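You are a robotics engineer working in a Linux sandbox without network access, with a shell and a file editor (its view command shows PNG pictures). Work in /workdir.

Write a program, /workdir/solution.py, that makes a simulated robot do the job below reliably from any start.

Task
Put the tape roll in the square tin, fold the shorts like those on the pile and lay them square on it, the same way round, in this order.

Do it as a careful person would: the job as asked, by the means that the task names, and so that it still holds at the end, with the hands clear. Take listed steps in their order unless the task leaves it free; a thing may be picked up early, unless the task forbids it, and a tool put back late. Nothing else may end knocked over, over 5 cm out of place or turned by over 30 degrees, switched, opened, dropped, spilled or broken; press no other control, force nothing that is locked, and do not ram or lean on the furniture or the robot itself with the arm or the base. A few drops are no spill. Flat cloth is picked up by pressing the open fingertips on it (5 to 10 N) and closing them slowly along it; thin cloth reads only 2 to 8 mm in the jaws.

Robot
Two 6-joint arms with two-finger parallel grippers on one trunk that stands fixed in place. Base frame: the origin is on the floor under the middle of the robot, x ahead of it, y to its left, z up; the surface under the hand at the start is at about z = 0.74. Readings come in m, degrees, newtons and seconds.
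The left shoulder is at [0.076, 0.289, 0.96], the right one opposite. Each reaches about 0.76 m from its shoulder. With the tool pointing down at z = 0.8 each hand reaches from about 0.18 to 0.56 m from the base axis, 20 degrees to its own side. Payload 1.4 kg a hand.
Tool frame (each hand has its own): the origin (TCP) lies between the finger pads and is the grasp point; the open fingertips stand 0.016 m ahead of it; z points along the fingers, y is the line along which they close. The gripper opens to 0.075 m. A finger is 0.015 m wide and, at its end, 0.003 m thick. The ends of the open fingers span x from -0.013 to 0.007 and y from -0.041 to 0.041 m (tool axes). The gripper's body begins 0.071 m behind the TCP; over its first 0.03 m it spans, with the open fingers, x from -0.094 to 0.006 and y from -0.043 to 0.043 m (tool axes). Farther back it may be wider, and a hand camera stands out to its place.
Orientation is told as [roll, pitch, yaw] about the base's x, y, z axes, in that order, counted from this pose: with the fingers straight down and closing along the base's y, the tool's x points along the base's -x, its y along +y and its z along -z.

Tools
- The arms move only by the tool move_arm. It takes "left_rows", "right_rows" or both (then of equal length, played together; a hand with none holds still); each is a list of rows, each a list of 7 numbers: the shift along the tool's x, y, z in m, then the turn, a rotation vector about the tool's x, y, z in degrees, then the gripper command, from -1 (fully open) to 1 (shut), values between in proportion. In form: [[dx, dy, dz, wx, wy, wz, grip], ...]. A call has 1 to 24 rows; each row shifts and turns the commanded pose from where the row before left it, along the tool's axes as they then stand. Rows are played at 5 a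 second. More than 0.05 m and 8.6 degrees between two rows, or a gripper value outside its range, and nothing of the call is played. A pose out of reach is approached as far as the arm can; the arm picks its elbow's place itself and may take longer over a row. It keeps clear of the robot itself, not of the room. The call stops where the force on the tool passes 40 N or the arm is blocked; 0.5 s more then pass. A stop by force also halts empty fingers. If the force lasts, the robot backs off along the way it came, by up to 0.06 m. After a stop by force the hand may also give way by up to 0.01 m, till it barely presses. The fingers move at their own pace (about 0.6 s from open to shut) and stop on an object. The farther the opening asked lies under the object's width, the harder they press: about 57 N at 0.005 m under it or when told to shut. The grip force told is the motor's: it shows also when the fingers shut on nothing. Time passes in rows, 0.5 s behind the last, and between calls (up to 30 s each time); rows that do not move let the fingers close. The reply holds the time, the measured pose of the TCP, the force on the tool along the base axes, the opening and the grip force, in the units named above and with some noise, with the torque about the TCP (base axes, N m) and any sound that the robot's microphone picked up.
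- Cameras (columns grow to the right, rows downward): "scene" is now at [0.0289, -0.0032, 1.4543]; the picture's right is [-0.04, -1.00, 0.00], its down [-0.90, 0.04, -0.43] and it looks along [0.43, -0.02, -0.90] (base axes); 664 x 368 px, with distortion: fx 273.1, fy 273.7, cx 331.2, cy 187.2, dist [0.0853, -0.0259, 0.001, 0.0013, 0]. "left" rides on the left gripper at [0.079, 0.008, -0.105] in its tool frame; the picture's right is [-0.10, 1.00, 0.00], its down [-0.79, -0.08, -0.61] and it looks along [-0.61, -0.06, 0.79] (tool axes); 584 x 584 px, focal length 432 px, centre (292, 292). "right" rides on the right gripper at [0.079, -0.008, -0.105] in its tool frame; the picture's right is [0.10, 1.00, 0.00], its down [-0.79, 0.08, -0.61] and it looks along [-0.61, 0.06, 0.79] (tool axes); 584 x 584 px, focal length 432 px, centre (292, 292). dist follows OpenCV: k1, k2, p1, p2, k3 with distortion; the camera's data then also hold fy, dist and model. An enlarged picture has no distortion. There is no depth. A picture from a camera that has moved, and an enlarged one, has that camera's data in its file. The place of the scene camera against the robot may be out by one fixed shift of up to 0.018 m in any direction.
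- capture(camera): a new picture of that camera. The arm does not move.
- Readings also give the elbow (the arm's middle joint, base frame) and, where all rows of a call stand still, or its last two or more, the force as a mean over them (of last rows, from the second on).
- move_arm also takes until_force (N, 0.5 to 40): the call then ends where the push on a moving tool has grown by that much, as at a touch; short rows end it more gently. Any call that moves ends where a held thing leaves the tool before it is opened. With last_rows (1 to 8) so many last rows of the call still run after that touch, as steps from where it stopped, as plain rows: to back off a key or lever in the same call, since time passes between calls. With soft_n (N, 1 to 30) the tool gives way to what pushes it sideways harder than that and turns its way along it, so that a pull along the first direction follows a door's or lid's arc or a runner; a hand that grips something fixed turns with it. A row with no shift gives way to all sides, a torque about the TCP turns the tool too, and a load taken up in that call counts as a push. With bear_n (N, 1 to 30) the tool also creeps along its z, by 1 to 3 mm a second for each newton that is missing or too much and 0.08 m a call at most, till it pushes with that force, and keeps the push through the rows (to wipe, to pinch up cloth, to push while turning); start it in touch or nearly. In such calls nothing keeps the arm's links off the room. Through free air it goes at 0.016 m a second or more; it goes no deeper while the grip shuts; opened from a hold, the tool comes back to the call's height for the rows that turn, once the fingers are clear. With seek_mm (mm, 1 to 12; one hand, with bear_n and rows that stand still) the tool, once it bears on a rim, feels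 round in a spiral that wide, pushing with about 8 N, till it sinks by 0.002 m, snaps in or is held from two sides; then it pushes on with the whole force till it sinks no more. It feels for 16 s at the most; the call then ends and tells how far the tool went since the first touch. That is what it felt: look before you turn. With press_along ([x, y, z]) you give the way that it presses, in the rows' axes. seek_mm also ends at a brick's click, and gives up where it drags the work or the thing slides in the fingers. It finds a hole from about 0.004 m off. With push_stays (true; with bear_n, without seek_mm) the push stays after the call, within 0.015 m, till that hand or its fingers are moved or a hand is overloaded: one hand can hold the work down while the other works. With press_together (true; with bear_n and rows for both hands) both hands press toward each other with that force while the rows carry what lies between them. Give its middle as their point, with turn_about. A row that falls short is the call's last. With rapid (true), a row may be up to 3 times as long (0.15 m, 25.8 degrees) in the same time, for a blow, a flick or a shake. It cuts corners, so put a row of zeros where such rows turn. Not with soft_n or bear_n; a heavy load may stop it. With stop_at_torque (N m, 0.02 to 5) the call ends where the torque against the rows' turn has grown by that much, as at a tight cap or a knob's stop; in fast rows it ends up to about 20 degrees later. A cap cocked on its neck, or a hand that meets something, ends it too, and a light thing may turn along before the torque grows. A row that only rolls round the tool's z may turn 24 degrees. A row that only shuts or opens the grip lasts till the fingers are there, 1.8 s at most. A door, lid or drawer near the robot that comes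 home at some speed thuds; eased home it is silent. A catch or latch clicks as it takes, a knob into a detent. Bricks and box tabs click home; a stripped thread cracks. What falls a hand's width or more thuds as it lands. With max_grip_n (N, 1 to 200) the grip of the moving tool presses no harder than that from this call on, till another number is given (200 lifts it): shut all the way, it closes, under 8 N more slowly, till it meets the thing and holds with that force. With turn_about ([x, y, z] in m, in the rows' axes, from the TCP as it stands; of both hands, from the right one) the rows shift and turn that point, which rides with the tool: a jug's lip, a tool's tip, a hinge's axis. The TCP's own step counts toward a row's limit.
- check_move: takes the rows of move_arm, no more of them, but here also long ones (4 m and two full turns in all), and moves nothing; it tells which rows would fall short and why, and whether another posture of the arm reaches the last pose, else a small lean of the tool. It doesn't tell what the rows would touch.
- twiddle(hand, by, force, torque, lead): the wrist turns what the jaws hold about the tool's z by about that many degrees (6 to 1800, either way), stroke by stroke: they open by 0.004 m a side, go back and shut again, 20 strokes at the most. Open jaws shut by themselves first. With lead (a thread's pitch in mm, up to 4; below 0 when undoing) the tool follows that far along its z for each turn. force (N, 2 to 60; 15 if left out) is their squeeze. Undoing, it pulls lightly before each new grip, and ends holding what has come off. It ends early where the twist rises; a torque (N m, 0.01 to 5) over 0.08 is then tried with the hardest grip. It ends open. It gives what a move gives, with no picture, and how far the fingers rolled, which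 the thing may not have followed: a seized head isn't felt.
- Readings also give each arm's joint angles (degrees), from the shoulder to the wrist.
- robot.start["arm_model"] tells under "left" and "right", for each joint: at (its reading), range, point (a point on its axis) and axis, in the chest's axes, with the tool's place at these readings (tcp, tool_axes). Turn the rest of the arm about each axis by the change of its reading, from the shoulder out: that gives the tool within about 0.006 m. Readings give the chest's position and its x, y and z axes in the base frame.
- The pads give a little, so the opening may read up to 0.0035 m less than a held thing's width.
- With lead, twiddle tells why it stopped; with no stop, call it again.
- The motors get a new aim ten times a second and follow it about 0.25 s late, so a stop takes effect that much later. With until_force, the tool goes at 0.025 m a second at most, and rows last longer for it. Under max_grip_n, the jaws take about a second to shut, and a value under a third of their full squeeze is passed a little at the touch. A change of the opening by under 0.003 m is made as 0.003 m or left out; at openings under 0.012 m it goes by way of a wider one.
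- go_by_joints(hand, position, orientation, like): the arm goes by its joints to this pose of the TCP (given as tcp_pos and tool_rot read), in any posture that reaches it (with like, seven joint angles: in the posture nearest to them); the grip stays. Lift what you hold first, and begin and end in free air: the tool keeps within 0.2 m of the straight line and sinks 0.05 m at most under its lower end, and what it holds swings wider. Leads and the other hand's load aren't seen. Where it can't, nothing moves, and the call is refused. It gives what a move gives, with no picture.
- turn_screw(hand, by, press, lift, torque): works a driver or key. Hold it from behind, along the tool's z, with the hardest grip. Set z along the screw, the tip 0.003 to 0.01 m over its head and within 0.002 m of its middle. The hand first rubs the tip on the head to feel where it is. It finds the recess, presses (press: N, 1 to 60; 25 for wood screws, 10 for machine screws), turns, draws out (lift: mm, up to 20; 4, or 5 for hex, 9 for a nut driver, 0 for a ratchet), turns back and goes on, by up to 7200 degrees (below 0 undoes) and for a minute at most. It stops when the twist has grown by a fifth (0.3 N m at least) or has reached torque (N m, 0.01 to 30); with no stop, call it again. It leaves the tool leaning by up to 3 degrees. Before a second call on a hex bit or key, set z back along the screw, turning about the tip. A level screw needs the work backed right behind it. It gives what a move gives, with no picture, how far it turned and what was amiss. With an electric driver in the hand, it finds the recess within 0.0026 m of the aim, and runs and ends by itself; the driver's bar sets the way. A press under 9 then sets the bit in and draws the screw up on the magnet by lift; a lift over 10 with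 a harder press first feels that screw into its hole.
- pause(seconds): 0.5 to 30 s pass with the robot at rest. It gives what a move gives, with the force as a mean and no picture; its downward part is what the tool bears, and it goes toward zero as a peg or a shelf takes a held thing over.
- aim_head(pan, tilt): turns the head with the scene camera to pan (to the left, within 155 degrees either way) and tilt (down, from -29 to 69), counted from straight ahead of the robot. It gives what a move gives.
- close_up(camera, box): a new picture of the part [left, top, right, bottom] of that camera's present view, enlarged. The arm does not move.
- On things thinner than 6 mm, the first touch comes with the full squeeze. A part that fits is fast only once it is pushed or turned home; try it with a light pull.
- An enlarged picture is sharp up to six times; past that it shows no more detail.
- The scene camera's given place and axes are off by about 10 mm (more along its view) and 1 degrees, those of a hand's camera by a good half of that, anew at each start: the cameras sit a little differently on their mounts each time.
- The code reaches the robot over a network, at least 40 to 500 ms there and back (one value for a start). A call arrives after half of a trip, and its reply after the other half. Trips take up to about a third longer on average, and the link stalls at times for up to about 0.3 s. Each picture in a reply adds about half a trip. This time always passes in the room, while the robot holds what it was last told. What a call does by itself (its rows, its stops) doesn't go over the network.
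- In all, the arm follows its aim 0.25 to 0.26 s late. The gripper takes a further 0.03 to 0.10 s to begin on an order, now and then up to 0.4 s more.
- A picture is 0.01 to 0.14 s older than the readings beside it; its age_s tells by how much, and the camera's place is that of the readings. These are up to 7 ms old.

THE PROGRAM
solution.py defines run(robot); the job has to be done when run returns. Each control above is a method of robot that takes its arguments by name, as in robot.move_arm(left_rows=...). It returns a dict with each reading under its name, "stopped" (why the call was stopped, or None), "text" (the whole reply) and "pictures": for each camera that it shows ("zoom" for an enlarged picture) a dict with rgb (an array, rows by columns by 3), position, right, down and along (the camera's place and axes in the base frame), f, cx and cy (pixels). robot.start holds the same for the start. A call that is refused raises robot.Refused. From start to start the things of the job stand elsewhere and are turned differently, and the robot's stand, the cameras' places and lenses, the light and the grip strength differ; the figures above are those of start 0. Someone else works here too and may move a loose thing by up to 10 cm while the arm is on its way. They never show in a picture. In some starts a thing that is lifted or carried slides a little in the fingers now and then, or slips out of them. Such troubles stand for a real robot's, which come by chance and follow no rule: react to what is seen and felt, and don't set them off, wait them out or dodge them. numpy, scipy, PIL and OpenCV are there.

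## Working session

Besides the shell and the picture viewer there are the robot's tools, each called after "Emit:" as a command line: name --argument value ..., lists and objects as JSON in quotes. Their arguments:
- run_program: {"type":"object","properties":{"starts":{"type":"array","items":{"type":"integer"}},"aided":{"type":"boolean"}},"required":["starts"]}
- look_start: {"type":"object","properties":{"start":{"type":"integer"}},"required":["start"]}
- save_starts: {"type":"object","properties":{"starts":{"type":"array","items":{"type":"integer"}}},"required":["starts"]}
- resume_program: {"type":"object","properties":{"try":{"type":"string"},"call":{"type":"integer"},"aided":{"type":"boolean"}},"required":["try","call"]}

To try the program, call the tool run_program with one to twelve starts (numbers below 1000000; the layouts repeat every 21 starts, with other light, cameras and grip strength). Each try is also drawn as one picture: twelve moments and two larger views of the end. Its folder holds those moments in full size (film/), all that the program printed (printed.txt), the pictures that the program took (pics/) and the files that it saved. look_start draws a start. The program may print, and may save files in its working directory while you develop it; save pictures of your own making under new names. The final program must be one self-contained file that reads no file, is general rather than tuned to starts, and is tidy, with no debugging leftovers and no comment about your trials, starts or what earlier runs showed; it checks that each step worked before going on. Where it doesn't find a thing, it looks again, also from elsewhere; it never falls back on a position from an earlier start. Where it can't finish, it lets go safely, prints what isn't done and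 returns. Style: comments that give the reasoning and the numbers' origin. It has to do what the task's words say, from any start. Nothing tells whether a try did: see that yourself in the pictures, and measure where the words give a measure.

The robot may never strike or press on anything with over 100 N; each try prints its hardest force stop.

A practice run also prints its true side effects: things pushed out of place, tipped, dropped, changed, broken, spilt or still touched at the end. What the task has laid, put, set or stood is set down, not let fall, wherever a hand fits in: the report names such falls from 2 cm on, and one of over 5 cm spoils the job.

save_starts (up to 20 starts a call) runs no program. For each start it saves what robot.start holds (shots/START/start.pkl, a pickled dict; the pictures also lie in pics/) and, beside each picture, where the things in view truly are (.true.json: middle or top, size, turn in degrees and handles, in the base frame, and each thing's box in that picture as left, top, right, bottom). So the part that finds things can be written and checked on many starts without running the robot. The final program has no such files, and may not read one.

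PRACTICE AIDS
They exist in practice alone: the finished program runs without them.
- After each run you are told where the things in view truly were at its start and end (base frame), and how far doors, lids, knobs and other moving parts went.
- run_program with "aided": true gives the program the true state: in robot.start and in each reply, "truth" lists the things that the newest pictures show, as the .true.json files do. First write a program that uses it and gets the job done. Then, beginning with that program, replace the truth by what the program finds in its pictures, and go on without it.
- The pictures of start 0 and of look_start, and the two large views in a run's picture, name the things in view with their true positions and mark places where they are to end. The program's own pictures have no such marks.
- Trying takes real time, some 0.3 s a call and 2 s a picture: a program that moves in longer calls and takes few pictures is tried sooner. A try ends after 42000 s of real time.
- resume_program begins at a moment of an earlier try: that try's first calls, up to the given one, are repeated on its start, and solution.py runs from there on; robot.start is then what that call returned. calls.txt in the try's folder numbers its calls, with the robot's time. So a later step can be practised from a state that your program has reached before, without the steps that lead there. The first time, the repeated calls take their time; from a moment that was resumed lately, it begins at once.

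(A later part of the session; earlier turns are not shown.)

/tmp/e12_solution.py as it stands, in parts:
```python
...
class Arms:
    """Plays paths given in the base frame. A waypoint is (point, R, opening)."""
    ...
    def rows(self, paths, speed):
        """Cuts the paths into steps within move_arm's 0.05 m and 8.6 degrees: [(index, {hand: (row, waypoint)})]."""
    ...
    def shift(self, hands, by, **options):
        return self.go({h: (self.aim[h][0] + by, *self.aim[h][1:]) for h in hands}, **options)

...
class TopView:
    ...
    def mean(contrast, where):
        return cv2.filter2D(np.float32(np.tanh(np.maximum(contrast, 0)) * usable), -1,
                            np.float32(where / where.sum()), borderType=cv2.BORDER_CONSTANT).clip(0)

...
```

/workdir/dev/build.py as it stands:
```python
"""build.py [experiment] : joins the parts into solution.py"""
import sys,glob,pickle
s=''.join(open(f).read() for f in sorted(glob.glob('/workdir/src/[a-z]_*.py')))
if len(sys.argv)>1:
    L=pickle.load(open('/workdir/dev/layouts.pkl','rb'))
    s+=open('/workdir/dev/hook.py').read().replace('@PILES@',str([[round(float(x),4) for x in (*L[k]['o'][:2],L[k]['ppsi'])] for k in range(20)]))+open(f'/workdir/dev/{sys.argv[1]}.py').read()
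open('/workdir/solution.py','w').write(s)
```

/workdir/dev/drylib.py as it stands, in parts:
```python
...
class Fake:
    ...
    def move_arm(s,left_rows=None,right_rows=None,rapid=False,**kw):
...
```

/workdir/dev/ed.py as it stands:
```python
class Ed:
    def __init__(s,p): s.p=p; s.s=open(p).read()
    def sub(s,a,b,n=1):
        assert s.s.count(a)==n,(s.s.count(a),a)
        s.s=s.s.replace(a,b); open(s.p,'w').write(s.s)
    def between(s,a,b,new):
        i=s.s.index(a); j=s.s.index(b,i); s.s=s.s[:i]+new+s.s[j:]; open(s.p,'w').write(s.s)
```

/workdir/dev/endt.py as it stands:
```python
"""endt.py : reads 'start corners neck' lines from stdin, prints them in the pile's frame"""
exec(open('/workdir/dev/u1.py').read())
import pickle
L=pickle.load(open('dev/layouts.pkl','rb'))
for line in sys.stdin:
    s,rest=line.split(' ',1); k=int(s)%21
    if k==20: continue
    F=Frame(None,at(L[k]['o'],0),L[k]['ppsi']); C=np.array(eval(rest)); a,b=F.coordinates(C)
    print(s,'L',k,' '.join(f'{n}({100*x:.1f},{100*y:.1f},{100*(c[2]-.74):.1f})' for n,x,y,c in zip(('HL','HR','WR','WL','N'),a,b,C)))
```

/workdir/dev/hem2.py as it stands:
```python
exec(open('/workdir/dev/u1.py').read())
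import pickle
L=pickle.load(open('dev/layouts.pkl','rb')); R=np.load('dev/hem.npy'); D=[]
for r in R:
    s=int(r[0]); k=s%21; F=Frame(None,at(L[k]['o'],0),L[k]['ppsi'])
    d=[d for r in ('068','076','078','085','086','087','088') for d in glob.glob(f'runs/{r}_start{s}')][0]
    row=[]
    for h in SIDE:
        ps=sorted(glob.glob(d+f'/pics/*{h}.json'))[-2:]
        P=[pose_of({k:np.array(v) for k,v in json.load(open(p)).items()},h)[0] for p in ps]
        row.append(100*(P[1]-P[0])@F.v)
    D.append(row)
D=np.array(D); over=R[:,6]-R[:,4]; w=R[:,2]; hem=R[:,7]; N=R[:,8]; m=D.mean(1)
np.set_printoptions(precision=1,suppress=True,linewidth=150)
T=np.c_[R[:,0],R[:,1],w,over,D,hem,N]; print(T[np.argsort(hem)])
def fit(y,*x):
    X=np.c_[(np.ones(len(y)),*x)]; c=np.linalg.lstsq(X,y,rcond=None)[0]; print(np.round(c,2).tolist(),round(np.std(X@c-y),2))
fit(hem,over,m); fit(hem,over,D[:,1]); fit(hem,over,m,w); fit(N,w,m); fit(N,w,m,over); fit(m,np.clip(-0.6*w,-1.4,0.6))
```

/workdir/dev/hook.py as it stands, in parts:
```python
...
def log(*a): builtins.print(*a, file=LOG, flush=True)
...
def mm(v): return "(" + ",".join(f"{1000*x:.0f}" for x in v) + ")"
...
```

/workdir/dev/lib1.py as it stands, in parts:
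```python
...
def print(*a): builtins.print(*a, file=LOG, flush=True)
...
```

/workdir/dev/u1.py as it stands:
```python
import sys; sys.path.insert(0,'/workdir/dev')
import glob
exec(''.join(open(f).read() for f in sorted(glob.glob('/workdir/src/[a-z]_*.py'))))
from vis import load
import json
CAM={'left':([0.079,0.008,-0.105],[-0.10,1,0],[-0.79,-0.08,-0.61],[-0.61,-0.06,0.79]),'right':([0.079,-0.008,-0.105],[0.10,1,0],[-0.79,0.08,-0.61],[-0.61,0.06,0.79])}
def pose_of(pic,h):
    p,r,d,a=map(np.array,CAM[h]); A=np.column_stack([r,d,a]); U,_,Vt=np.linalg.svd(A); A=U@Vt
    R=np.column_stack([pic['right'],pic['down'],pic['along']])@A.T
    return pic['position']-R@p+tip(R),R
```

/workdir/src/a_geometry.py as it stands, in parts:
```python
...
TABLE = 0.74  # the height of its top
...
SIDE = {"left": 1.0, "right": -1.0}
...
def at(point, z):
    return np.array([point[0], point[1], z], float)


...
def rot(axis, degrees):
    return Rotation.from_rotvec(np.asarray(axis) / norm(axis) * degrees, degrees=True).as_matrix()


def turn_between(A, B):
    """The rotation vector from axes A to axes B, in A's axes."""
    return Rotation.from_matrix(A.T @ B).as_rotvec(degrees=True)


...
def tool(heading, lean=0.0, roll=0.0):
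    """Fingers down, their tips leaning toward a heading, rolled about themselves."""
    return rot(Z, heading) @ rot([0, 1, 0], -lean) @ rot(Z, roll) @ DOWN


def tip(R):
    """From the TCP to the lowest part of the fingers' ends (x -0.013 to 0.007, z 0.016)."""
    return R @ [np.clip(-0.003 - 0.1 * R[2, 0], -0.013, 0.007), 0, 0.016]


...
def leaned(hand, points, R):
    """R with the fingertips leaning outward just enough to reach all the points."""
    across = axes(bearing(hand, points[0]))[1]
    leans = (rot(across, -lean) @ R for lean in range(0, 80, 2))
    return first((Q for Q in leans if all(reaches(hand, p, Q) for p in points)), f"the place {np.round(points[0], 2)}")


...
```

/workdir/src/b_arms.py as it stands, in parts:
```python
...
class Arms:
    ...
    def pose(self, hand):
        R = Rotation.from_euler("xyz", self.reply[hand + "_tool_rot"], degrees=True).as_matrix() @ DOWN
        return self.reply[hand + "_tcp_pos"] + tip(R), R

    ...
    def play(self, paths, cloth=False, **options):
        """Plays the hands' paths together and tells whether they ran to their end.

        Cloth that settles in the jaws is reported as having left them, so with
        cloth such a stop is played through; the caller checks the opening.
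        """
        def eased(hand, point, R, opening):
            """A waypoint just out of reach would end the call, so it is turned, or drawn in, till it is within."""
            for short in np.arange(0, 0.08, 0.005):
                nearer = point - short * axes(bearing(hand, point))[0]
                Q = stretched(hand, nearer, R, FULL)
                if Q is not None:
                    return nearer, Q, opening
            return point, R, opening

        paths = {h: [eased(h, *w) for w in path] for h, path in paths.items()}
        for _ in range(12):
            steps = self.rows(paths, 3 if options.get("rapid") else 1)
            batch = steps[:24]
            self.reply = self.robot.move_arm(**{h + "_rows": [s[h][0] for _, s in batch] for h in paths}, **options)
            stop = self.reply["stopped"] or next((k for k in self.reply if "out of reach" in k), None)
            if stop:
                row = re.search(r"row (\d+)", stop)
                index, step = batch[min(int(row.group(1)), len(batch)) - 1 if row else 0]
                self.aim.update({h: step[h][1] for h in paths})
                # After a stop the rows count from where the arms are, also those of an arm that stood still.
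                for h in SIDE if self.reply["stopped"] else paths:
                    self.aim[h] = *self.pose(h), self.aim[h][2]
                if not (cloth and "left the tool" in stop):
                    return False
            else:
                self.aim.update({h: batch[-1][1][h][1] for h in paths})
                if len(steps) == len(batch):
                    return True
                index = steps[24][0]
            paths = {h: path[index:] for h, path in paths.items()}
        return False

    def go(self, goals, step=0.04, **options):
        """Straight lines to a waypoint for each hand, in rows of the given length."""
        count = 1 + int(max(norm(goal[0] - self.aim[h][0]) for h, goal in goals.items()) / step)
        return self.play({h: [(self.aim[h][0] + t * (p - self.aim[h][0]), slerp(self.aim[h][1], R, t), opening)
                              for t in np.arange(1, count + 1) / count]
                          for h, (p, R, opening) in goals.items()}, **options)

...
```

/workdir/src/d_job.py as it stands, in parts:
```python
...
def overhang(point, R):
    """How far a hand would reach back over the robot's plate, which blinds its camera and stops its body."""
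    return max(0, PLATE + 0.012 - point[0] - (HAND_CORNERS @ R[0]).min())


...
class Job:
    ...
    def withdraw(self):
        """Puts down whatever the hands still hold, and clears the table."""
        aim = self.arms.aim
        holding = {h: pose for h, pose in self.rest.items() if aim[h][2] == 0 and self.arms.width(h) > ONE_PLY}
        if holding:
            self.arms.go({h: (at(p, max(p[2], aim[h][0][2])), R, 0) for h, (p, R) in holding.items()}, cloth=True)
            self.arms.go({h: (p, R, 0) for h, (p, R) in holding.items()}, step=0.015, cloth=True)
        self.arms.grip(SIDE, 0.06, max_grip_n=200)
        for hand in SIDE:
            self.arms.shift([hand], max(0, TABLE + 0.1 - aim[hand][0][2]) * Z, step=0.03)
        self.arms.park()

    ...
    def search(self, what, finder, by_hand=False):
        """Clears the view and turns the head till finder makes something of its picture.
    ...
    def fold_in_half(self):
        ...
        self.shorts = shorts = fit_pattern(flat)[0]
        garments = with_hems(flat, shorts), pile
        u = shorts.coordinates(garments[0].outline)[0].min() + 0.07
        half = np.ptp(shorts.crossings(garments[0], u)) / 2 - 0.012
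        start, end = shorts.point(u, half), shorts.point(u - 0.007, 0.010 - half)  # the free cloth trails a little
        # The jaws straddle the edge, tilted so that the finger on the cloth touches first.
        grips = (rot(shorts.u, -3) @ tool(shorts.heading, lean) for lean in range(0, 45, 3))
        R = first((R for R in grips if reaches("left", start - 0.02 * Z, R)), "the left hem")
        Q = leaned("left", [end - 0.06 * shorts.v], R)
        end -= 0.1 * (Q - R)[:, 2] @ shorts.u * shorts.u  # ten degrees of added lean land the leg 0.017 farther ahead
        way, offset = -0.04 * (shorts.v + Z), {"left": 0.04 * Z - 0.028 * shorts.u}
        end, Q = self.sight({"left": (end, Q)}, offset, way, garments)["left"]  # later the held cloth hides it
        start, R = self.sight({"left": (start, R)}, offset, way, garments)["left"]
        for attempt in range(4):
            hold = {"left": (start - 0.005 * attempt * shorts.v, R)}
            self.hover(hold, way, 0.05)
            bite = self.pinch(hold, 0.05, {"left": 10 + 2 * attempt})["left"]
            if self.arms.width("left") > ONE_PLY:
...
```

View /workdir/runs/086_start335/film.png

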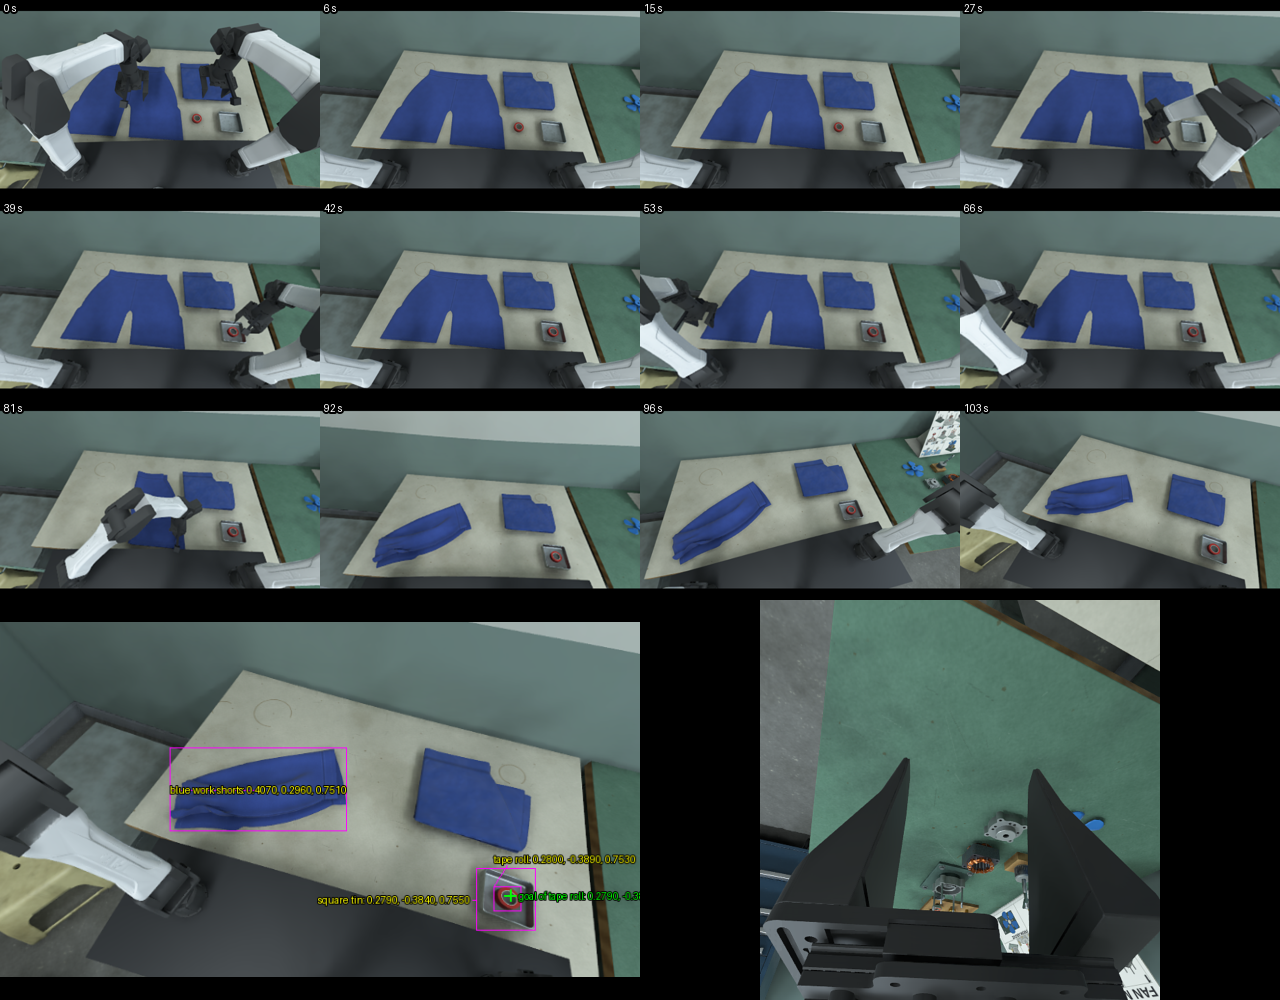

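```bash
cd /workdir; cat runs/086_start335/calls.txt | tr '\n' ';'; ls runs/086_start335/pics/*.png | xargs -n1 basename | tr '\n' ' '; cat > /tmp/new.txt <<'EOF'
332 [[0.615, -0.447, 0.77], [0.63, -0.444, 0.781], [0.718, -0.323, 0.775], [0.69, -0.328, 0.795],[0.693, -0.141, 0.794]]
333 [[0.692, -0.43, 0.775], [0.713, -0.432, 0.783], [0.773, -0.286, 0.775], [0.752, -0.296, 0.784],[0.726, -0.11, 0.796]]
334 [[0.828, -0.238, 0.773], [0.869, -0.244, 0.778], [0.903, -0.153, 0.78], [0.881, -0.139, 0.794],[0.894, 0.041, 0.781]]
336 [[0.685, -0.495, 0.756], [0.741, -0.494, 0.768], [0.823, -0.343, 0.773], [0.787, -0.354, 0.792],[0.795, -0.162, 0.791]]
337 [[0.646, -0.375, 0.773], [0.681, -0.382, 0.779], [0.754, -0.285, 0.774], [0.719, -0.306, 0.78],[0.759, -0.121, 0.798]]
342 [[0.737, -0.465, 0.774], [0.775, -0.446, 0.774], [0.839, -0.31, 0.773], [0.811, -0.332, 0.789],[0.773, -0.15, 0.797]]
343 [[0.801, -0.264, 0.776], [0.811, -0.267, 0.793], [0.873, -0.155, 0.778], [0.852, -0.152, 0.791],[0.84, 0.034, 0.79]]
344 [[0.811, -0.242, 0.766], [0.831, -0.243, 0.785], [0.886, -0.09, 0.775], [0.864, -0.082, 0.792],[0.835, 0.1, 0.785]]
348 [[0.75, -0.387, 0.773], [0.765, -0.4, 0.779], [0.852, -0.299, 0.774], [0.829, -0.301, 0.79],[0.894, -0.122, 0.795]]
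349 [[0.698, -0.4, 0.777], [0.739, -0.369, 0.779], [0.752, -0.272, 0.776], [0.727, -0.296, 0.792],[0.683, -0.111, 0.797]]
350 [[0.704, -0.431, 0.766], [0.718, -0.421, 0.782], [0.761, -0.282, 0.775], [0.747, -0.278, 0.789],[0.714, -0.093, 0.787]]
EOF
cat /tmp/new.txt >> dev/ends.txt; echo; python dev/endt.py < /tmp/new.txt; cat dev/mont.py
```

```text
1 1.1 s pause;2 4.4 s move_arm;3 5.6 s aim_head;4 5.7 s capture;5 9.5 s move_arm;6 10.8 s move_arm;7 10.9 s capture;8 11.2 s capture;9 14.7 s move_arm;10 14.9 s capture;11 19.3 s move_arm;12 20.6 s move_arm;13 20.7 s capture;14 22.3 s move_arm;15 22.4 s capture;16 23.3 s move_arm;17 25.4 s move_arm;18 27.4 s move_arm;19 28.9 s move_arm;20 29.8 s move_arm;21 32.0 s move_arm;22 32.2 s capture;23 33.3 s move_arm;24 35.1 s move_arm;25 36.2 s move_arm;26 37.0 s move_arm;27 38.5 s move_arm;28 40.4 s move_arm;29 40.5 s capture;30 42.1 s capture;31 46.2 s move_arm;32 47.4 s move_arm;33 47.6 s capture;34 51.5 s move_arm;35 52.8 s move_arm;36 53.0 s capture;37 55.1 s move_arm;38 56.4 s move_arm;39 56.5 s capture;40 58.5 s move_arm;41 59.8 s move_arm;42 61.1 s move_arm;43 65.6 s move_arm;44 68.4 s move_arm;45 75.2 s move_arm;46 76.1 s move_arm;47 80.7 s move_arm;48 84.4 s move_arm;49 85.2 s move_arm;50 86.5 s move_arm;51 87.7 s move_arm;52 88.6 s move_arm;53 90.3 s move_arm;54 91.5 s aim_head;55 91.6 s capture;56 93.0 s move_arm;57 93.8 s move_arm;58 94.7 s move_arm;59 96.0 s aim_head;60 96.1 s capture;61 97.2 s move_arm;62 98.1 s move_arm;63 98.9 s move_arm;64 100.4 s aim_head;65 100.6 s capture;66 101.7 s move_arm;67 102.5 s move_arm;68 103.4 s move_arm;000_left.png 000_right.png 000_scene.png 005_scene.png 009_left.png 010_right.png 012_scene.png 016_right.png 018_right.png 026_right.png 035_scene.png 036_scene.png 040_left.png 044_left.png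 047_left.png 069_scene.png 074_scene.png 079_scene.png 
332 L 17 HL(17.0,-31.3,3.0) HR(18.5,-31.0,4.1) WR(27.5,-19.1,3.5) WL(24.7,-19.5,5.5) N(25.3,-0.9,5.4)
333 L 18 HL(17.2,-30.5,3.5) HR(19.2,-30.9,4.3) WR(27.1,-17.3,3.5) WL(24.9,-18.0,4.4) N(24.8,0.8,5.6)
334 L 19 HL(17.0,-28.0,3.3) HR(21.1,-28.8,3.8) WR(25.0,-19.9,4.0) WL(22.9,-18.4,5.4) N(25.2,-0.5,4.1)
336 L 0 HL(13.1,-32.1,1.6) HR(18.7,-32.3,2.8) WR(27.6,-17.6,3.3) WL(24.0,-18.5,5.2) N(25.7,0.6,5.1)
337 L 1 HL(15.4,-29.7,3.3) HR(18.9,-30.4,3.9) WR(26.3,-20.7,3.4) WL(22.8,-22.8,4.0) N(26.9,-4.3,5.8)
342 L 6 HL(14.5,-30.0,3.4) HR(18.7,-29.2,3.4) WR(28.5,-17.8,3.3) WL(25.2,-19.2,4.9) N(26.4,-0.6,5.7)
343 L 7 HL(17.7,-28.8,3.6) HR(18.6,-29.3,5.3) WR(26.8,-19.5,3.8) WL(24.8,-18.8,5.1) N(27.2,-0.3,5.0)
344 L 8 HL(15.8,-31.7,2.6) HR(17.8,-32.2,4.5) WR(26.5,-18.5,3.5) WL(24.6,-17.2,5.2) N(25.8,1.1,4.5)
348 L 12 HL(18.5,-30.0,3.3) HR(20.3,-30.9,3.9) WR(26.0,-18.9,3.4) WL(23.9,-19.7,5.0) N(25.5,-0.7,5.5)
349 L 13 HL(17.4,-29.1,3.7) HR(22.3,-27.7,3.9) WR(26.9,-19.0,3.6) WL(23.7,-20.4,5.2) N(26.1,-1.5,5.7)
350 L 14 HL(16.9,-32.9,2.6) HR(18.4,-32.2,4.2) WR(25.2,-19.3,3.5) WL(23.9,-18.6,4.9) N(24.0,0.2,4.7)
import sys
from PIL import Image, ImageDraw
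out=sys.argv[1]; cols=int(sys.argv[2]); w=int(sys.argv[3]); fs=sys.argv[4:]
ims=[]
for f in fs:
    box=None
    if '@' in f: f,box=f.split('@'); box=tuple(map(int,box.split(',')))
    a=Image.open(f).convert('RGB')
    if box: a=a.crop(box)
    a=a.resize((w,int(a.height*w/a.width)),Image.LANCZOS)
    ImageDraw.Draw(a).text((3,3),f.split('/')[-1],fill=(255,255,0)); ims.append(a)
rows=[ims[i:i+cols] for i in range(0,len(ims),cols)]
H=sum(max(a.height for a in r) for r in rows)
im=Image.new('RGB',(w*cols,H)); y=0
for r in rows:
    for j,a in enumerate(r): im.paste(a,(j*w,y))
    y+=max(a.height for a in r)
im.save(out)
```

```bash
cd /workdir; cat > dev/e21.py <<'EOF'
def run(robot):
    print(robot.start["text"][:1500])
    robot.capture(camera="left"); robot.capture(camera="scene")
EOF
python dev/build.py e21
```

```text
(no output)
```

Emit:
resume_program --try "086_start335" --call 47 --aided true

```text
start 335: the program ran to its end; ended at 81 s after 2 calls; force stops 0; side effects: ws shorts is still touched; picture: runs/087_start335/film.png
truly, at the start (base frame, m): tape roll middle [0.303, -0.216, 0.749], turned -4.0 degrees; tin top [0.279, -0.384, 0.744], turned -95.0 degrees; blue work shorts middle [0.449, 0.164, 0.743], its own corners (two of the hem, then the upper outer ends) [[0.238, 0.5, 0.747], [0.185, -0.132, 0.746], [0.673, -0.054, 0.747], [0.705, 0.338, 0.751]], the middle of its top edge [0.69, 0.144, 0.742], 100% lying open; square tin middle [0.279, -0.384, 0.755], turned -95.0 degrees; folded work shorts middle [0.55, -0.309, 0.764], turned -92.0 degrees; folded work shorts middle [0.542, -0.321, 0.748], turned -94.0 degrees
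truly, at the end (base frame, m): tape roll middle [0.28, -0.389, 0.753], turned -68.0 degrees; tin top [0.279, -0.384, 0.744], turned -95.0 degrees; blue work shorts middle [0.436, 0.031, 0.745], its own corners (two of the hem, then the upper outer ends) [[0.196, -0.078, 0.752], [0.186, -0.134, 0.745], [0.673, -0.055, 0.745], [0.67, -0.028, 0.756]], the middle of its top edge [0.687, 0.143, 0.747], 52% lying open; square tin middle [0.279, -0.384, 0.755], turned -95.0 degrees; folded work shorts middle [0.55, -0.309, 0.764], turned -92.0 degrees; folded work shorts middle [0.542, -0.321, 0.748], turned -94.0 degrees
time: 80.7
left_tcp_pos: [0.2417, -0.0958, 0.7671]
left_tool_rot: [-2.6, 0.2, -4.5]
left_force: [-2.7, 6.9, 5.6]
left_wrist_torque: [0.01, -0.08, -0.02]
left_width: 0.0024
left_finger_force: 51.8
left_joint angles: [59.9, 51.6, 0.0, 79.9, 46.5, 88.3, 55.5]
left_elbow: [0.1741, 0.104, 1.124]
left hand out of reach, approached as far as the arm can: row 20 (row 20: the arm would meet the robot's body; short by 0.005 m and 0.0 degrees)
right_tcp_pos: [0.1383, -0.593, 1.0055]
right_tool_rot: [-0.3, -10.3, -75.3]
right_force: [0.6, 0.5, -0.4]
right_wrist_torque: [0.0, 0.01, -0.05]
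right_width: 0.0748
right_finger_force: 0.1
right_joint angles: [-74.9, 7.2, 0.0, 90.2, 72.3, 90.3, 0.4]
right_elbow: [0.0741, -0.3511, 1.2219]
left joints allow a turn about the tool's z of: [0.0, -60.0]
chest position: [-0.0001, -0.0, 0.9599]
chest axes: [[1.0, 0.0, 0.0], [0.0, 1.0, -0.0001], [0.0, 0.0001, 1.0]]
head pan, tilt: [0.0, 60.0]
```

```bash
cd /workdir; mv runs/086_start335 runs/x86_start335; python dev/piles.py 086 -1 4 0.001; mv runs/x86_start335 runs/086_start335; python dev/hem.py >/dev/null; python dev/hem2.py | awk '/\[3[1-5][0-9]\./ || !/^ *\[\[?[23][0-9][0-9]\./'; cat > dev/e21.py <<'EOF'
def run(robot):
    A = Arms(robot); A.shift(["left"], np.array([0.06, 0, 0.06]), cloth=True)
    for y in (-0.12, 0.1, 0.3, 0.48, 0.58):
      for hd in (0, 13):
        out = []
        for z in (0.02, 0.0, -0.02, -0.04):
            R = tool(hd); P = [(np.array([0.3, y, TABLE + z]), R, 0)] + [(np.array([x, y, TABLE + z]), R, 0) for x in np.arange(0.27, 0.2, -0.005)]
            rows, (p, S, _) = [], A.aim["left"]
            for q, Q, _ in P:
                rows.append([float(v) for v in (*S.T @ (q - tip(Q) - p + tip(S)), *turn_between(S, Q), 1)]); p, S = q, Q
            t = robot.check_move(left_rows=rows)["text"]; m = re.search(r"row (\d+)", t)
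            out.append(m and round(P[int(m[1]) - 1][0][0], 3))
        print(y, hd, [o and float(o) for o in out])
    print(t[:300])
EOF
python dev/build.py e21
```

```text
 [315.    0.    2.7   3.3  -0.7  -0.5 -33.    2.4]
 [350.   14.    0.5   1.4  -0.2  -0.2 -32.9   0.2]
 [310.   16.    0.8   2.4  -0.6  -0.6 -32.7  -0.1]
 [336.    0.   -2.1   1.7   1.    1.  -32.3   0.6]
 [344.    8.   -0.    2.2   0.4   0.3 -32.2   1.1]
 [317.    2.   -0.7   1.4   0.3   0.4 -32.1  -0.9]
 [331.   16.    0.8   2.4   0.3   0.5 -31.8   0.9]
 [326.   11.    1.2   0.8  -1.2  -1.2 -31.7   1. ]
 [324.    9.   -0.2   0.9  -0.1  -0.1 -31.4  -0. ]
 [332.   17.    0.5   0.1  -1.1  -0.9 -31.3  -0.9]
 [323.    8.   -1.3   1.7   0.2   0.2 -31.1  -0.4]
 [325.   10.   -0.7   1.2   0.2   0.3 -31.   -0.7]
 [312.   18.    1.3   1.5  -0.8  -0.7 -31.    0.3]
 [330.   15.    0.2   2.3   0.4   0.3 -31.    0.8]
 [333.   18.    1.2   1.2  -0.8  -0.6 -30.9   0.8]
 [348.   12.   -1.2  -0.    0.5   0.5 -30.9  -0.7]
 [320.    5.    0.1  -0.2  -0.5  -0.4 -30.8  -1.2]
 [319.    4.   -0.7   0.9   0.5   0.4 -30.7  -0.1]
 [311.   17.   -0.7   0.4  -0.   -0.  -30.5  -2.4]
 [329.   14.   -1.   -0.4  -0.4  -0.3 -30.4  -1.7]
 [337.    1.   -3.5   1.2   1.    1.  -30.4  -4.3]
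 [316.    1.   -0.1  -0.5  -0.2  -0.2 -30.2  -0.3]
 [318.    3.   -0.4   0.6  -0.6  -0.5 -30.1  -1.1]
 [342.    6.    0.3  -0.6  -0.6  -0.3 -30.   -0.6]
 [321.    6.    1.6  -0.   -0.6  -0.3 -30.    1.3]
 [322.    7.   -0.4   0.6   0.   -0.  -29.7   0.3]
 [313.   19.   -2.    0.6   1.2   1.3 -29.5  -0.8]
 [343.    7.   -1.    0.6  -0.1  -0.2 -29.3  -0.3]
 [327.   12.    1.   -1.3  -0.2  -0.2 -29.2  -0.8]
 [349.   13.   -2.1   1.4   0.3   0.3 -29.1  -1.5]
 [334.   19.   -1.4   0.3   0.5   0.5 -28.8  -0.5]
 [328.   13.   -1.8   0.9   0.3   0.2 -27.8  -0.9]]
[-29.85, -0.85, 0.58] 0.85
[-29.87, -0.85, 0.58] 0.85
[-30.05, -0.79, 0.07, -0.31] 0.82
[0.1, 1.1, 1.25] 0.71
[-0.14, 1.03, 1.13, 0.24] 0.68
[-0.13, 0.77] 0.39
```

View /workdir/m0.png

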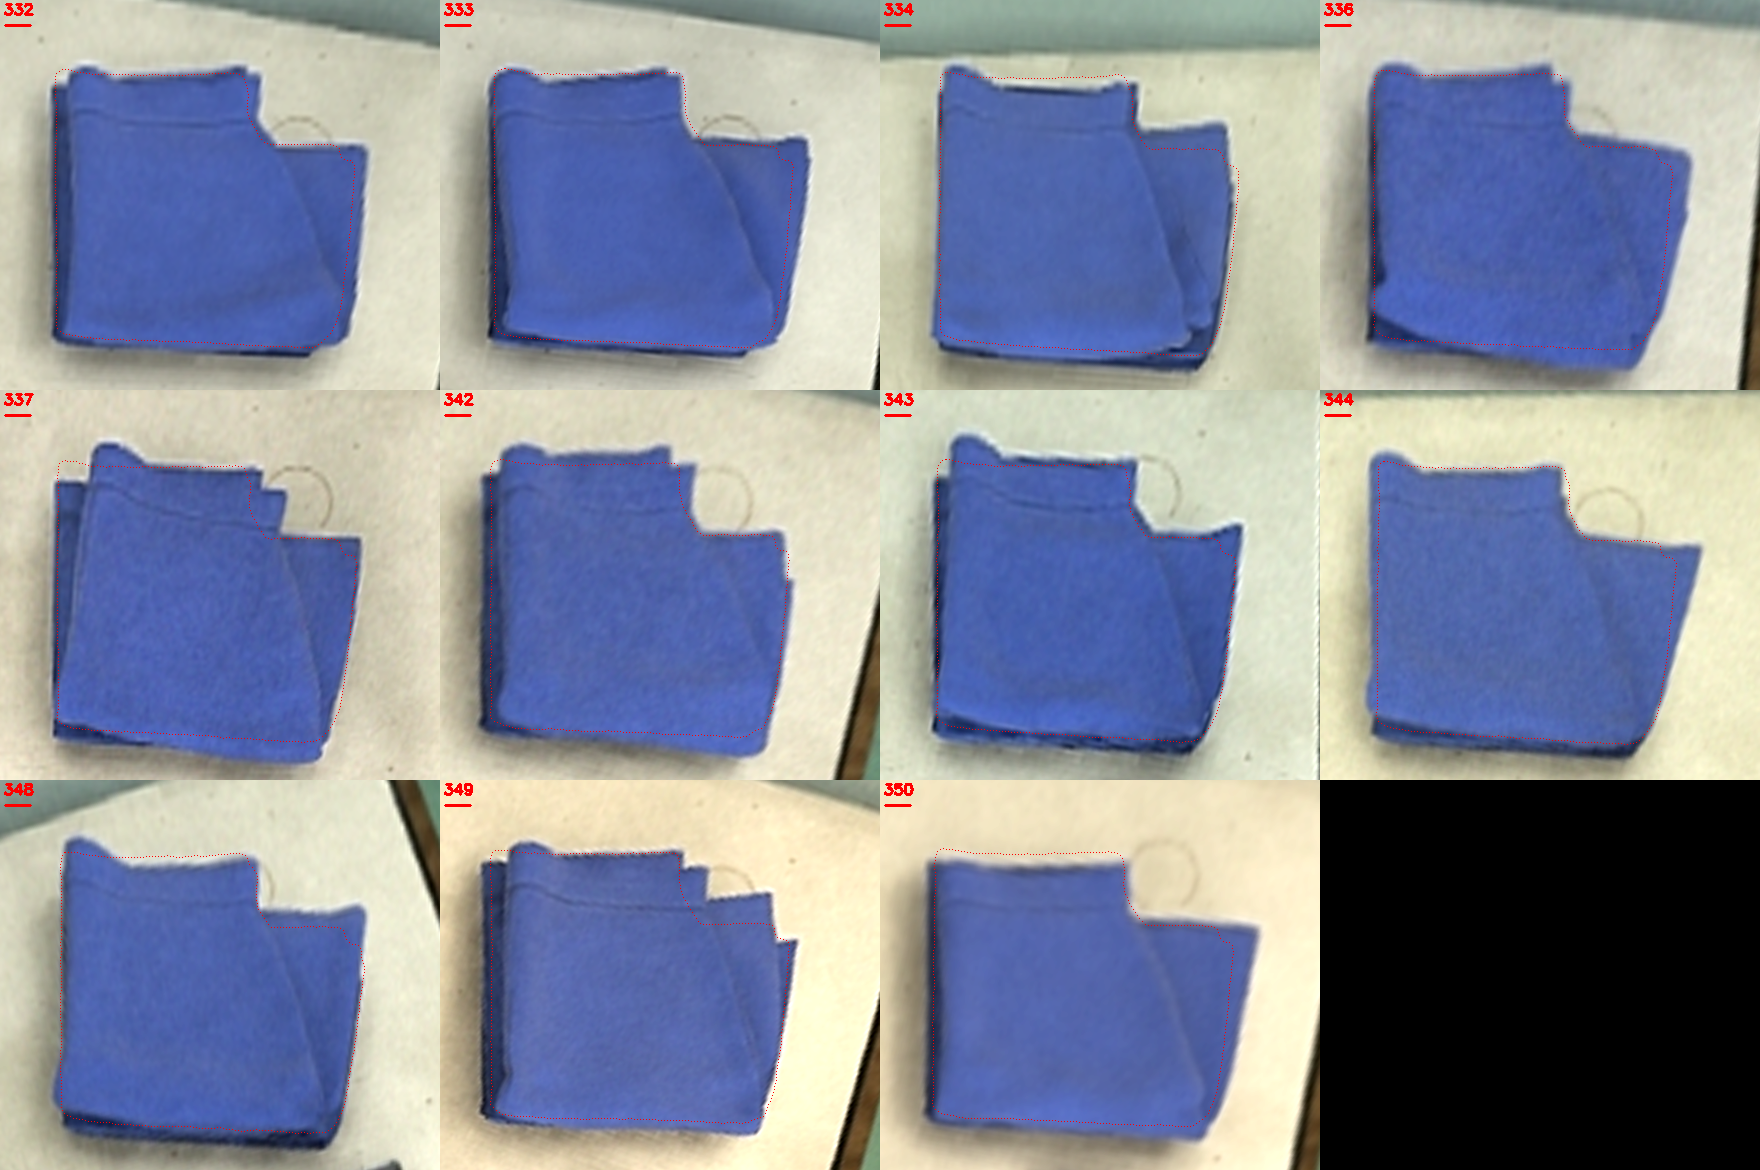

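Emit:
resume_program --try "086_start335" --call 47 --aided true

```text
start 335: the program ran to its end; ended at 89 s after 42 calls; force stops 0; side effects: ws shorts is still touched; picture: runs/088_start335/film.png
truly, at the start (base frame, m): tape roll middle [0.303, -0.216, 0.749], turned -4.0 degrees; tin top [0.279, -0.384, 0.744], turned -95.0 degrees; blue work shorts middle [0.449, 0.164, 0.743], its own corners (two of the hem, then the upper outer ends) [[0.238, 0.5, 0.747], [0.185, -0.132, 0.746], [0.673, -0.054, 0.747], [0.705, 0.338, 0.751]], the middle of its top edge [0.69, 0.144, 0.742], 100% lying open; square tin middle [0.279, -0.384, 0.755], turned -95.0 degrees; folded work shorts middle [0.55, -0.309, 0.764], turned -92.0 degrees; folded work shorts middle [0.542, -0.321, 0.748], turned -94.0 degrees
truly, at the end (base frame, m): tape roll middle [0.28, -0.389, 0.753], turned -68.0 degrees; tin top [0.279, -0.384, 0.744], turned -95.0 degrees; blue work shorts middle [0.441, 0.028, 0.748], its own corners (two of the hem, then the upper outer ends) [[0.251, -0.081, 0.789], [0.186, -0.135, 0.743], [0.673, -0.055, 0.745], [0.67, -0.028, 0.756]], the middle of its top edge [0.687, 0.143, 0.747], 52% lying open; square tin middle [0.279, -0.384, 0.755], turned -95.0 degrees; folded work shorts middle [0.55, -0.309, 0.764], turned -92.0 degrees; folded work shorts middle [0.542, -0.321, 0.748], turned -94.0 degrees
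-0.12 0 [None, 0.255, 0.265, 0.265]
-0.12 13 [None, 0.255, 0.265, 0.265]
0.1 0 [None, 0.265, 0.27, 0.27]
0.1 13 [None, 0.26, 0.265, 0.265]
0.3 0 [0.205, 0.265, 0.265, 0.265]
0.3 13 [0.205, 0.265, 0.265, 0.265]
0.48 0 [None, None, None, None]
0.48 13 [None, None, None, None]
0.58 0 [None, None, None, None]
0.58 13 [None, None, None, None]
every row is in reach
```

```bash
cd /workdir; python - <<'EOF'
exec(open('dev/ed.py').read())
e=Ed('src/b_arms.py')
e.between('''            stop = self.reply["stopped"] or next(''','''            paths = {h: path[index:] for h, path in paths.items()}''',
'''            stopped = self.reply["stopped"]
            stop = stopped or " ".join(line for line in self.reply["text"].splitlines() if "out of reach" in line)
            row = re.search(r"row (\\d+)", stop)
            played = min(int(row.group(1)) if row else 1, len(batch)) if stop else len(batch)
            index, step = batch[played - 1]
            self.aim.update({h: step[h][1] for h in paths})
            if stop:
                # After a stop the rows count from where the arms are, also those of an arm that stood still.
                for h in SIDE if stopped else paths:
                    self.aim[h] = *self.pose(h), self.aim[h][2]
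            if stopped:
                if not (cloth and "left the tool" in stop):
                    return False
            elif np.any(np.float64(re.findall(r"short by ([\\d.]+) m and ([\\d.]+)", stop) or 0) > (0.012, 5)):
                return False
            elif played == len(steps):
                return True
            else:
                index = steps[played][0]
''')
e.sub('''        cloth such a stop is played through; the caller checks the opening.
''','''        cloth such a stop is played through; the caller checks the opening. So is
        a row that falls short by no more than the soft arms miss their aim anyway.
''')
e=Ed('src/d_job.py')
e.sub('''        Q = leaned("left", [end - 0.06 * shorts.v], R)
''','''        # Near the robot the fingertips lean toward it, to keep the camera 0.02 off the plate: a degree gains 0.004.
        Q = leaned("left", [end - 0.06 * shorts.v], rot(shorts.v, overhang(end - 0.02 * shorts.u, R) / 0.004) @ R)
''')
e.sub('''            self.arms.go({h: (at(p, max(p[2], aim[h][0][2])), R, 0) for h, (p, R) in holding.items()}, cloth=True)
''','''            high = {h: max(p[2] + 0.04, aim[h][0][2]) for h, (p, _) in holding.items()}  # so as to drag nothing along
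            self.arms.go({h: (at(aim[h][0], high[h]), aim[h][1], 0) for h in holding}, cloth=True)
            self.arms.go({h: (at(p, high[h]), R, 0) for h, (p, R) in holding.items()}, cloth=True)
''')
EOF
sed -n '/def play/,/def go/p' src/b_arms.py; sed -n 1,40p dev/drylib.py | cut -c1-220
cat > dev/w9.py <<'EOF'
import sys,re,numpy as np
sys.path.insert(0,'dev'); sys.argv=['','034']
from w4 import rows
D=[]
for r in rows:
    t=open(f"runs/{r['name']}/log.txt").read(); m=re.search(r'\ncorners (.*)',t); w=re.search(r'waist (-?\d+)',t)
    if m and w: C=np.array(eval(m[1])); E=r['end']; D.append([int(w[1])/10,C[0,0],C[1,0],C[1,0]-C[0,0],C[0,1],C[1,1],C[3,1]-C[0,1],E[:2,1].min()-C[0,1],E[2,0]-E[4,0]])
D=np.array(D); np.set_printoptions(precision=2,suppress=True,linewidth=170)
print('w NLu NRu slant NLv NRv seatleft hem WR-N'); print(D.mean(0)); print(D.std(0)); print(np.corrcoef(D.T))
EOF
python dev/w9.py
cat > dev/e21.py <<'EOF'
def run(robot):
    r = robot.start; print(r["left_tcp_pos"])
    for i in range(2): print(robot.move_arm(left_rows=[[0, 0, 0, 0, 0, 0, 1]] * 3)["left_tcp_pos"])
    A = Arms(robot); p, R, _ = A.aim["left"]; v = np.array([0, 1., 0])
    for name, path in (("small", [(p - 0.008 * Z - s * v, R, 0.03) for s in (0, 0.015, 0.03, 0.045)] + [(p + 0.05 * Z - 0.05 * v, R, 0.03)]), ("large", [(p + [-0.12, -0.05, 0.03], R, 0.03)])):
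        print(name, A.play({"left": path}, cloth=True), A.reply["time"], mm(A.pose("left")[0] - path[-1][0]), [l for l in A.reply["text"].splitlines() if "reach" in l])
EOF
python dev/build.py e21
```

```text
    def play(self, paths, cloth=False, **options):
        """Plays the hands' paths together and tells whether they ran to their end.

        Cloth that settles in the jaws is reported as having left them, so with
        cloth such a stop is played through; the caller checks the opening. So is
        a row that falls short by no more than the soft arms miss their aim anyway.
        """
        def eased(hand, point, R, opening):
            """A waypoint just out of reach would end the call, so it is turned, or drawn in, till it is within."""
            for short in np.arange(0, 0.08, 0.005):
                nearer = point - short * axes(bearing(hand, point))[0]
                Q = stretched(hand, nearer, R, FULL)
                if Q is not None:
                    return nearer, Q, opening
            return point, R, opening

        paths = {h: [eased(h, *w) for w in path] for h, path in paths.items()}
        for _ in range(12):
            steps = self.rows(paths, 3 if options.get("rapid") else 1)
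            batch = steps[:24]
            self.reply = self.robot.move_arm(**{h + "_rows": [s[h][0] for _, s in batch] for h in paths}, **options)
            stopped = self.reply["stopped"]
            stop = stopped or " ".join(line for line in self.reply["text"].splitlines() if "out of reach" in line)
            row = re.search(r"row (\d+)", stop)
            played = min(int(row.group(1)) if row else 1, len(batch)) if stop else len(batch)
            index, step = batch[played - 1]
            self.aim.update({h: step[h][1] for h in paths})
            if stop:
                # After a stop the rows count from where the arms are, also those of an arm that stood still.
                for h in SIDE if stopped else paths:
                    self.aim[h] = *self.pose(h), self.aim[h][2]
            if stopped:
                if not (cloth and "left the tool" in stop):
                    return False
            elif np.any(np.float64(re.findall(r"short by ([\d.]+) m and ([\d.]+)", stop) or 0) > (0.012, 5)):
                return False
            elif played == len(steps):
                return True
            else:
                index = steps[played][0]
            paths = {h: path[index:] for h, path in paths.items()}
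        return False

    def go(self, goals, step=0.04, **options):
"""dry run of solution.py with a perfect robot and faked hand vision"""
import sys, json, pickle, glob, numpy as np, cv2
ns={}; exec(compile(open('solution.py').read(),'solution.py','exec'),ns)
from scipy.spatial.transform import Rotation as Rot
def balls(h,p,R):
    g=ns; q,_=g['joints'](h,p+g['tip'](R),R); out,ac=g['axes'](q[0]); up,fo,li=(g['rot'](ac,-r)@out for r in (90-q[1],103.76-q[1]-q[2],90-q[1]-q[2]-q[3]))
    S=g['base'](h)+0.02*out; E=S+0.264*up; W=E+0.2522*fo; V=W+0.074*li; t=np.linspace(0,1,8)[:,None]; T=lambda x,z:p+R@[x,0,z]
    return [(n,a+t*(b-a),r) for n,a,b,r in (('up',S,E,.045),('fore',E,W,.035),('wr',W,V,.04),('j6',V,T(-.044,-.11),.035),('body',T(-.075,-.085),T(-.01,-.085),.025),('cam',T(0,-.1),T(.079,-.105),.015))]
def gap(A,B): return min((round(float(np.linalg.norm(a[:,None]-b,axis=2).min()-r-s),3),n,m) for n,a,r in balls('left',*A) for m,b,s in balls('right',*B))
class Fake:
    class Refused(Exception): pass
    def __init__(s,k):
        s.start=pickle.load(open(f'shots/{k}/start.pkl','rb')); s.start['truth']=json.load(open(f'shots/{k}/pics/000_scene.true.json'))['things']
        s.start['pictures']['scene']=pickle.load(open(f'runs/013_start{k}/data.pkl','rb'))['park','scene']['pic'] if k>7 else pickle.load(open(f'runs/003_start{k+21}/views.pkl','rb'))['scene']['pictures']['scene']
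        s.r=dict(s.start,right_finger_force=30); s.t=0; s.n=0; s.bad=[]; s.gaps={}
        s.P={h:(np.array(s.r[h+'_tcp_pos']),Rot.from_euler('xyz',s.r[h+'_tool_rot'],degrees=True).as_matrix()@ns['DOWN']) for h in ('left','right')}
    def move_arm(s,left_rows=None,right_rows=None,rapid=False,**kw):
        k=3 if rapid else 1; s.r=dict(s.r); s.n+=1; tr={h:[s.P[h]]*24 for h in s.P}
        for h,rows in (('left',left_rows),('right',right_rows)):
            if not rows: continue
            assert len(rows)<=24; p,R=s.P[h]
            for i,r in enumerate(rows):
                assert np.linalg.norm(r[:3])<=0.05*k and np.linalg.norm(r[3:6])<=8.6*k and -1<=r[6]<=1,r
                p=p+R@r[:3]; R=R@Rot.from_rotvec(r[3:6],degrees=True).as_matrix()
                tr[h][i]=(p,R); q,L=ns['joints'](h,p+ns['tip'](R),R)
                if L>0.514 or (abs(q[3:])>[88,88,118]).any():
                    import traceback; s.bad.append((h[0],[f.name for f in traceback.extract_stack() if f.name not in ('g','play','move_arm','run','<module>')][-3:],round(L,3),q[3:].round()))
            s.P[h]=(p,R); s.r[h+'_tcp_pos']=list(p); s.r[h+'_tool_rot']=list(Rot.from_matrix(R@ns['DOWN']).as_euler('xyz',degrees=True)); n=len(rows)
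            if kw.get('max_grip_n'): s.tape=kw['max_grip_n']<100
            s.r[h+'_width']=max(0.049 if s.__dict__.get('tape') else 0.014,(1-rows[-1][6])*0.0375)
        import traceback; w='/'.join([f.name for f in traceback.extract_stack() if f.name not in ('g','play','move_arm','run','<module>')][:2])
        s.gaps[w]=min([s.gaps.get(w,(1,))]+[gap(tr['left'][i],tr['right'][i])+(i,n) for i in range(n)])
        s.t+=0.2*n+0.8; s.r['time']=s.t
        return s.r
    def __getattr__(s,n): return lambda **kw: s.r
J=ns['Job']; ns['fringe']=lambda *a:9; ns['locate']=lambda pic,p,R,g,**k:(p+SH*(not k),R); ns['mount_error']=lambda *a:np.zeros(3); J.centre_over=lambda s,f,w:True; J.side_offset=lambda s,p:0.0; J.check_stack=lambda s,p:
ft=ns['find_tape']; pt=J.place_tape; pi=J.pinch
def place(s,tin): pt(s,tin); ns['find_tape']=lambda pic,**k: tin[0]
def pinch(s,poses,*a,**k):
    r=pi(s,poses,*a,**k); pic=F.r['pictures']['scene']
w NLu NRu slant NLv NRv seatleft hem WR-N
[ -0.68  11.46  -0.45 -11.91   0.57 -14.75 -13.64 -30.99   0.66]
[ 1.37 12.55  1.05 11.82  0.64 12.97 14.92  1.21  1.22]
[[ 1.    0.61  0.48 -0.61 -0.08  0.6  -0.6  -0.23  0.84]
 [ 0.61  1.    0.71 -1.    0.13  1.   -0.99 -0.32  0.57]
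 [ 0.48  0.71  1.   -0.67  0.11  0.7  -0.7  -0.26  0.45]
 [-0.61 -1.   -0.67  1.   -0.13 -1.    0.99  0.32 -0.56]
 [-0.08  0.13  0.11 -0.13  1.    0.15 -0.19 -0.43  0.15]
 [ 0.6   1.    0.7  -1.    0.15  1.   -1.   -0.32  0.56]
 [-0.6  -0.99 -0.7   0.99 -0.19 -1.    1.    0.38 -0.56]
 [-0.23 -0.32 -0.26  0.32 -0.43 -0.32  0.38  1.   -0.31]
 [ 0.84  0.57  0.45 -0.56  0.15  0.56 -0.56 -0.31  1.  ]]
```

Emit:
resume_program --try "086_start335" --call 47 --aided true

```text
start 335: the program ran to its end; ended at 89 s after 7 calls; force stops 0; side effects: ws shorts is still touched; picture: runs/089_start335/film.png
truly, at the start (base frame, m): tape roll middle [0.303, -0.216, 0.749], turned -4.0 degrees; tin top [0.279, -0.384, 0.744], turned -95.0 degrees; blue work shorts middle [0.449, 0.164, 0.743], its own corners (two of the hem, then the upper outer ends) [[0.238, 0.5, 0.747], [0.185, -0.132, 0.746], [0.673, -0.054, 0.747], [0.705, 0.338, 0.751]], the middle of its top edge [0.69, 0.144, 0.742], 100% lying open; square tin middle [0.279, -0.384, 0.755], turned -95.0 degrees; folded work shorts middle [0.55, -0.309, 0.764], turned -92.0 degrees; folded work shorts middle [0.542, -0.321, 0.748], turned -94.0 degrees
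truly, at the end (base frame, m): tape roll middle [0.28, -0.389, 0.753], turned -68.0 degrees; tin top [0.279, -0.384, 0.744], turned -95.0 degrees; blue work shorts middle [0.435, 0.029, 0.745], its own corners (two of the hem, then the upper outer ends) [[0.178, -0.111, 0.744], [0.186, -0.135, 0.741], [0.673, -0.055, 0.745], [0.667, -0.033, 0.756]], the middle of its top edge [0.686, 0.142, 0.751], 53% lying open; square tin middle [0.279, -0.384, 0.755], turned -95.0 degrees; folded work shorts middle [0.55, -0.309, 0.764], turned -92.0 degrees; folded work shorts middle [0.542, -0.321, 0.748], turned -94.0 degrees
[0.2417, -0.0958, 0.7671]
[0.2417, -0.0957, 0.7672]
[0.2417, -0.0957, 0.7672]
small False 87.5 (1,41,-53) ["left hand out of reach, approached as far as the arm can: row 1 (row 1: the arm would meet the robot's body; short by 0.021 m and 2.0 degrees)"]
large False 88.5 (54,18,-29) ["left hand out of reach, approached as far as the arm can: row 2 (row 2: the arm would meet the robot's body; short by 0.019 m and 0.0 degrees)"]
```

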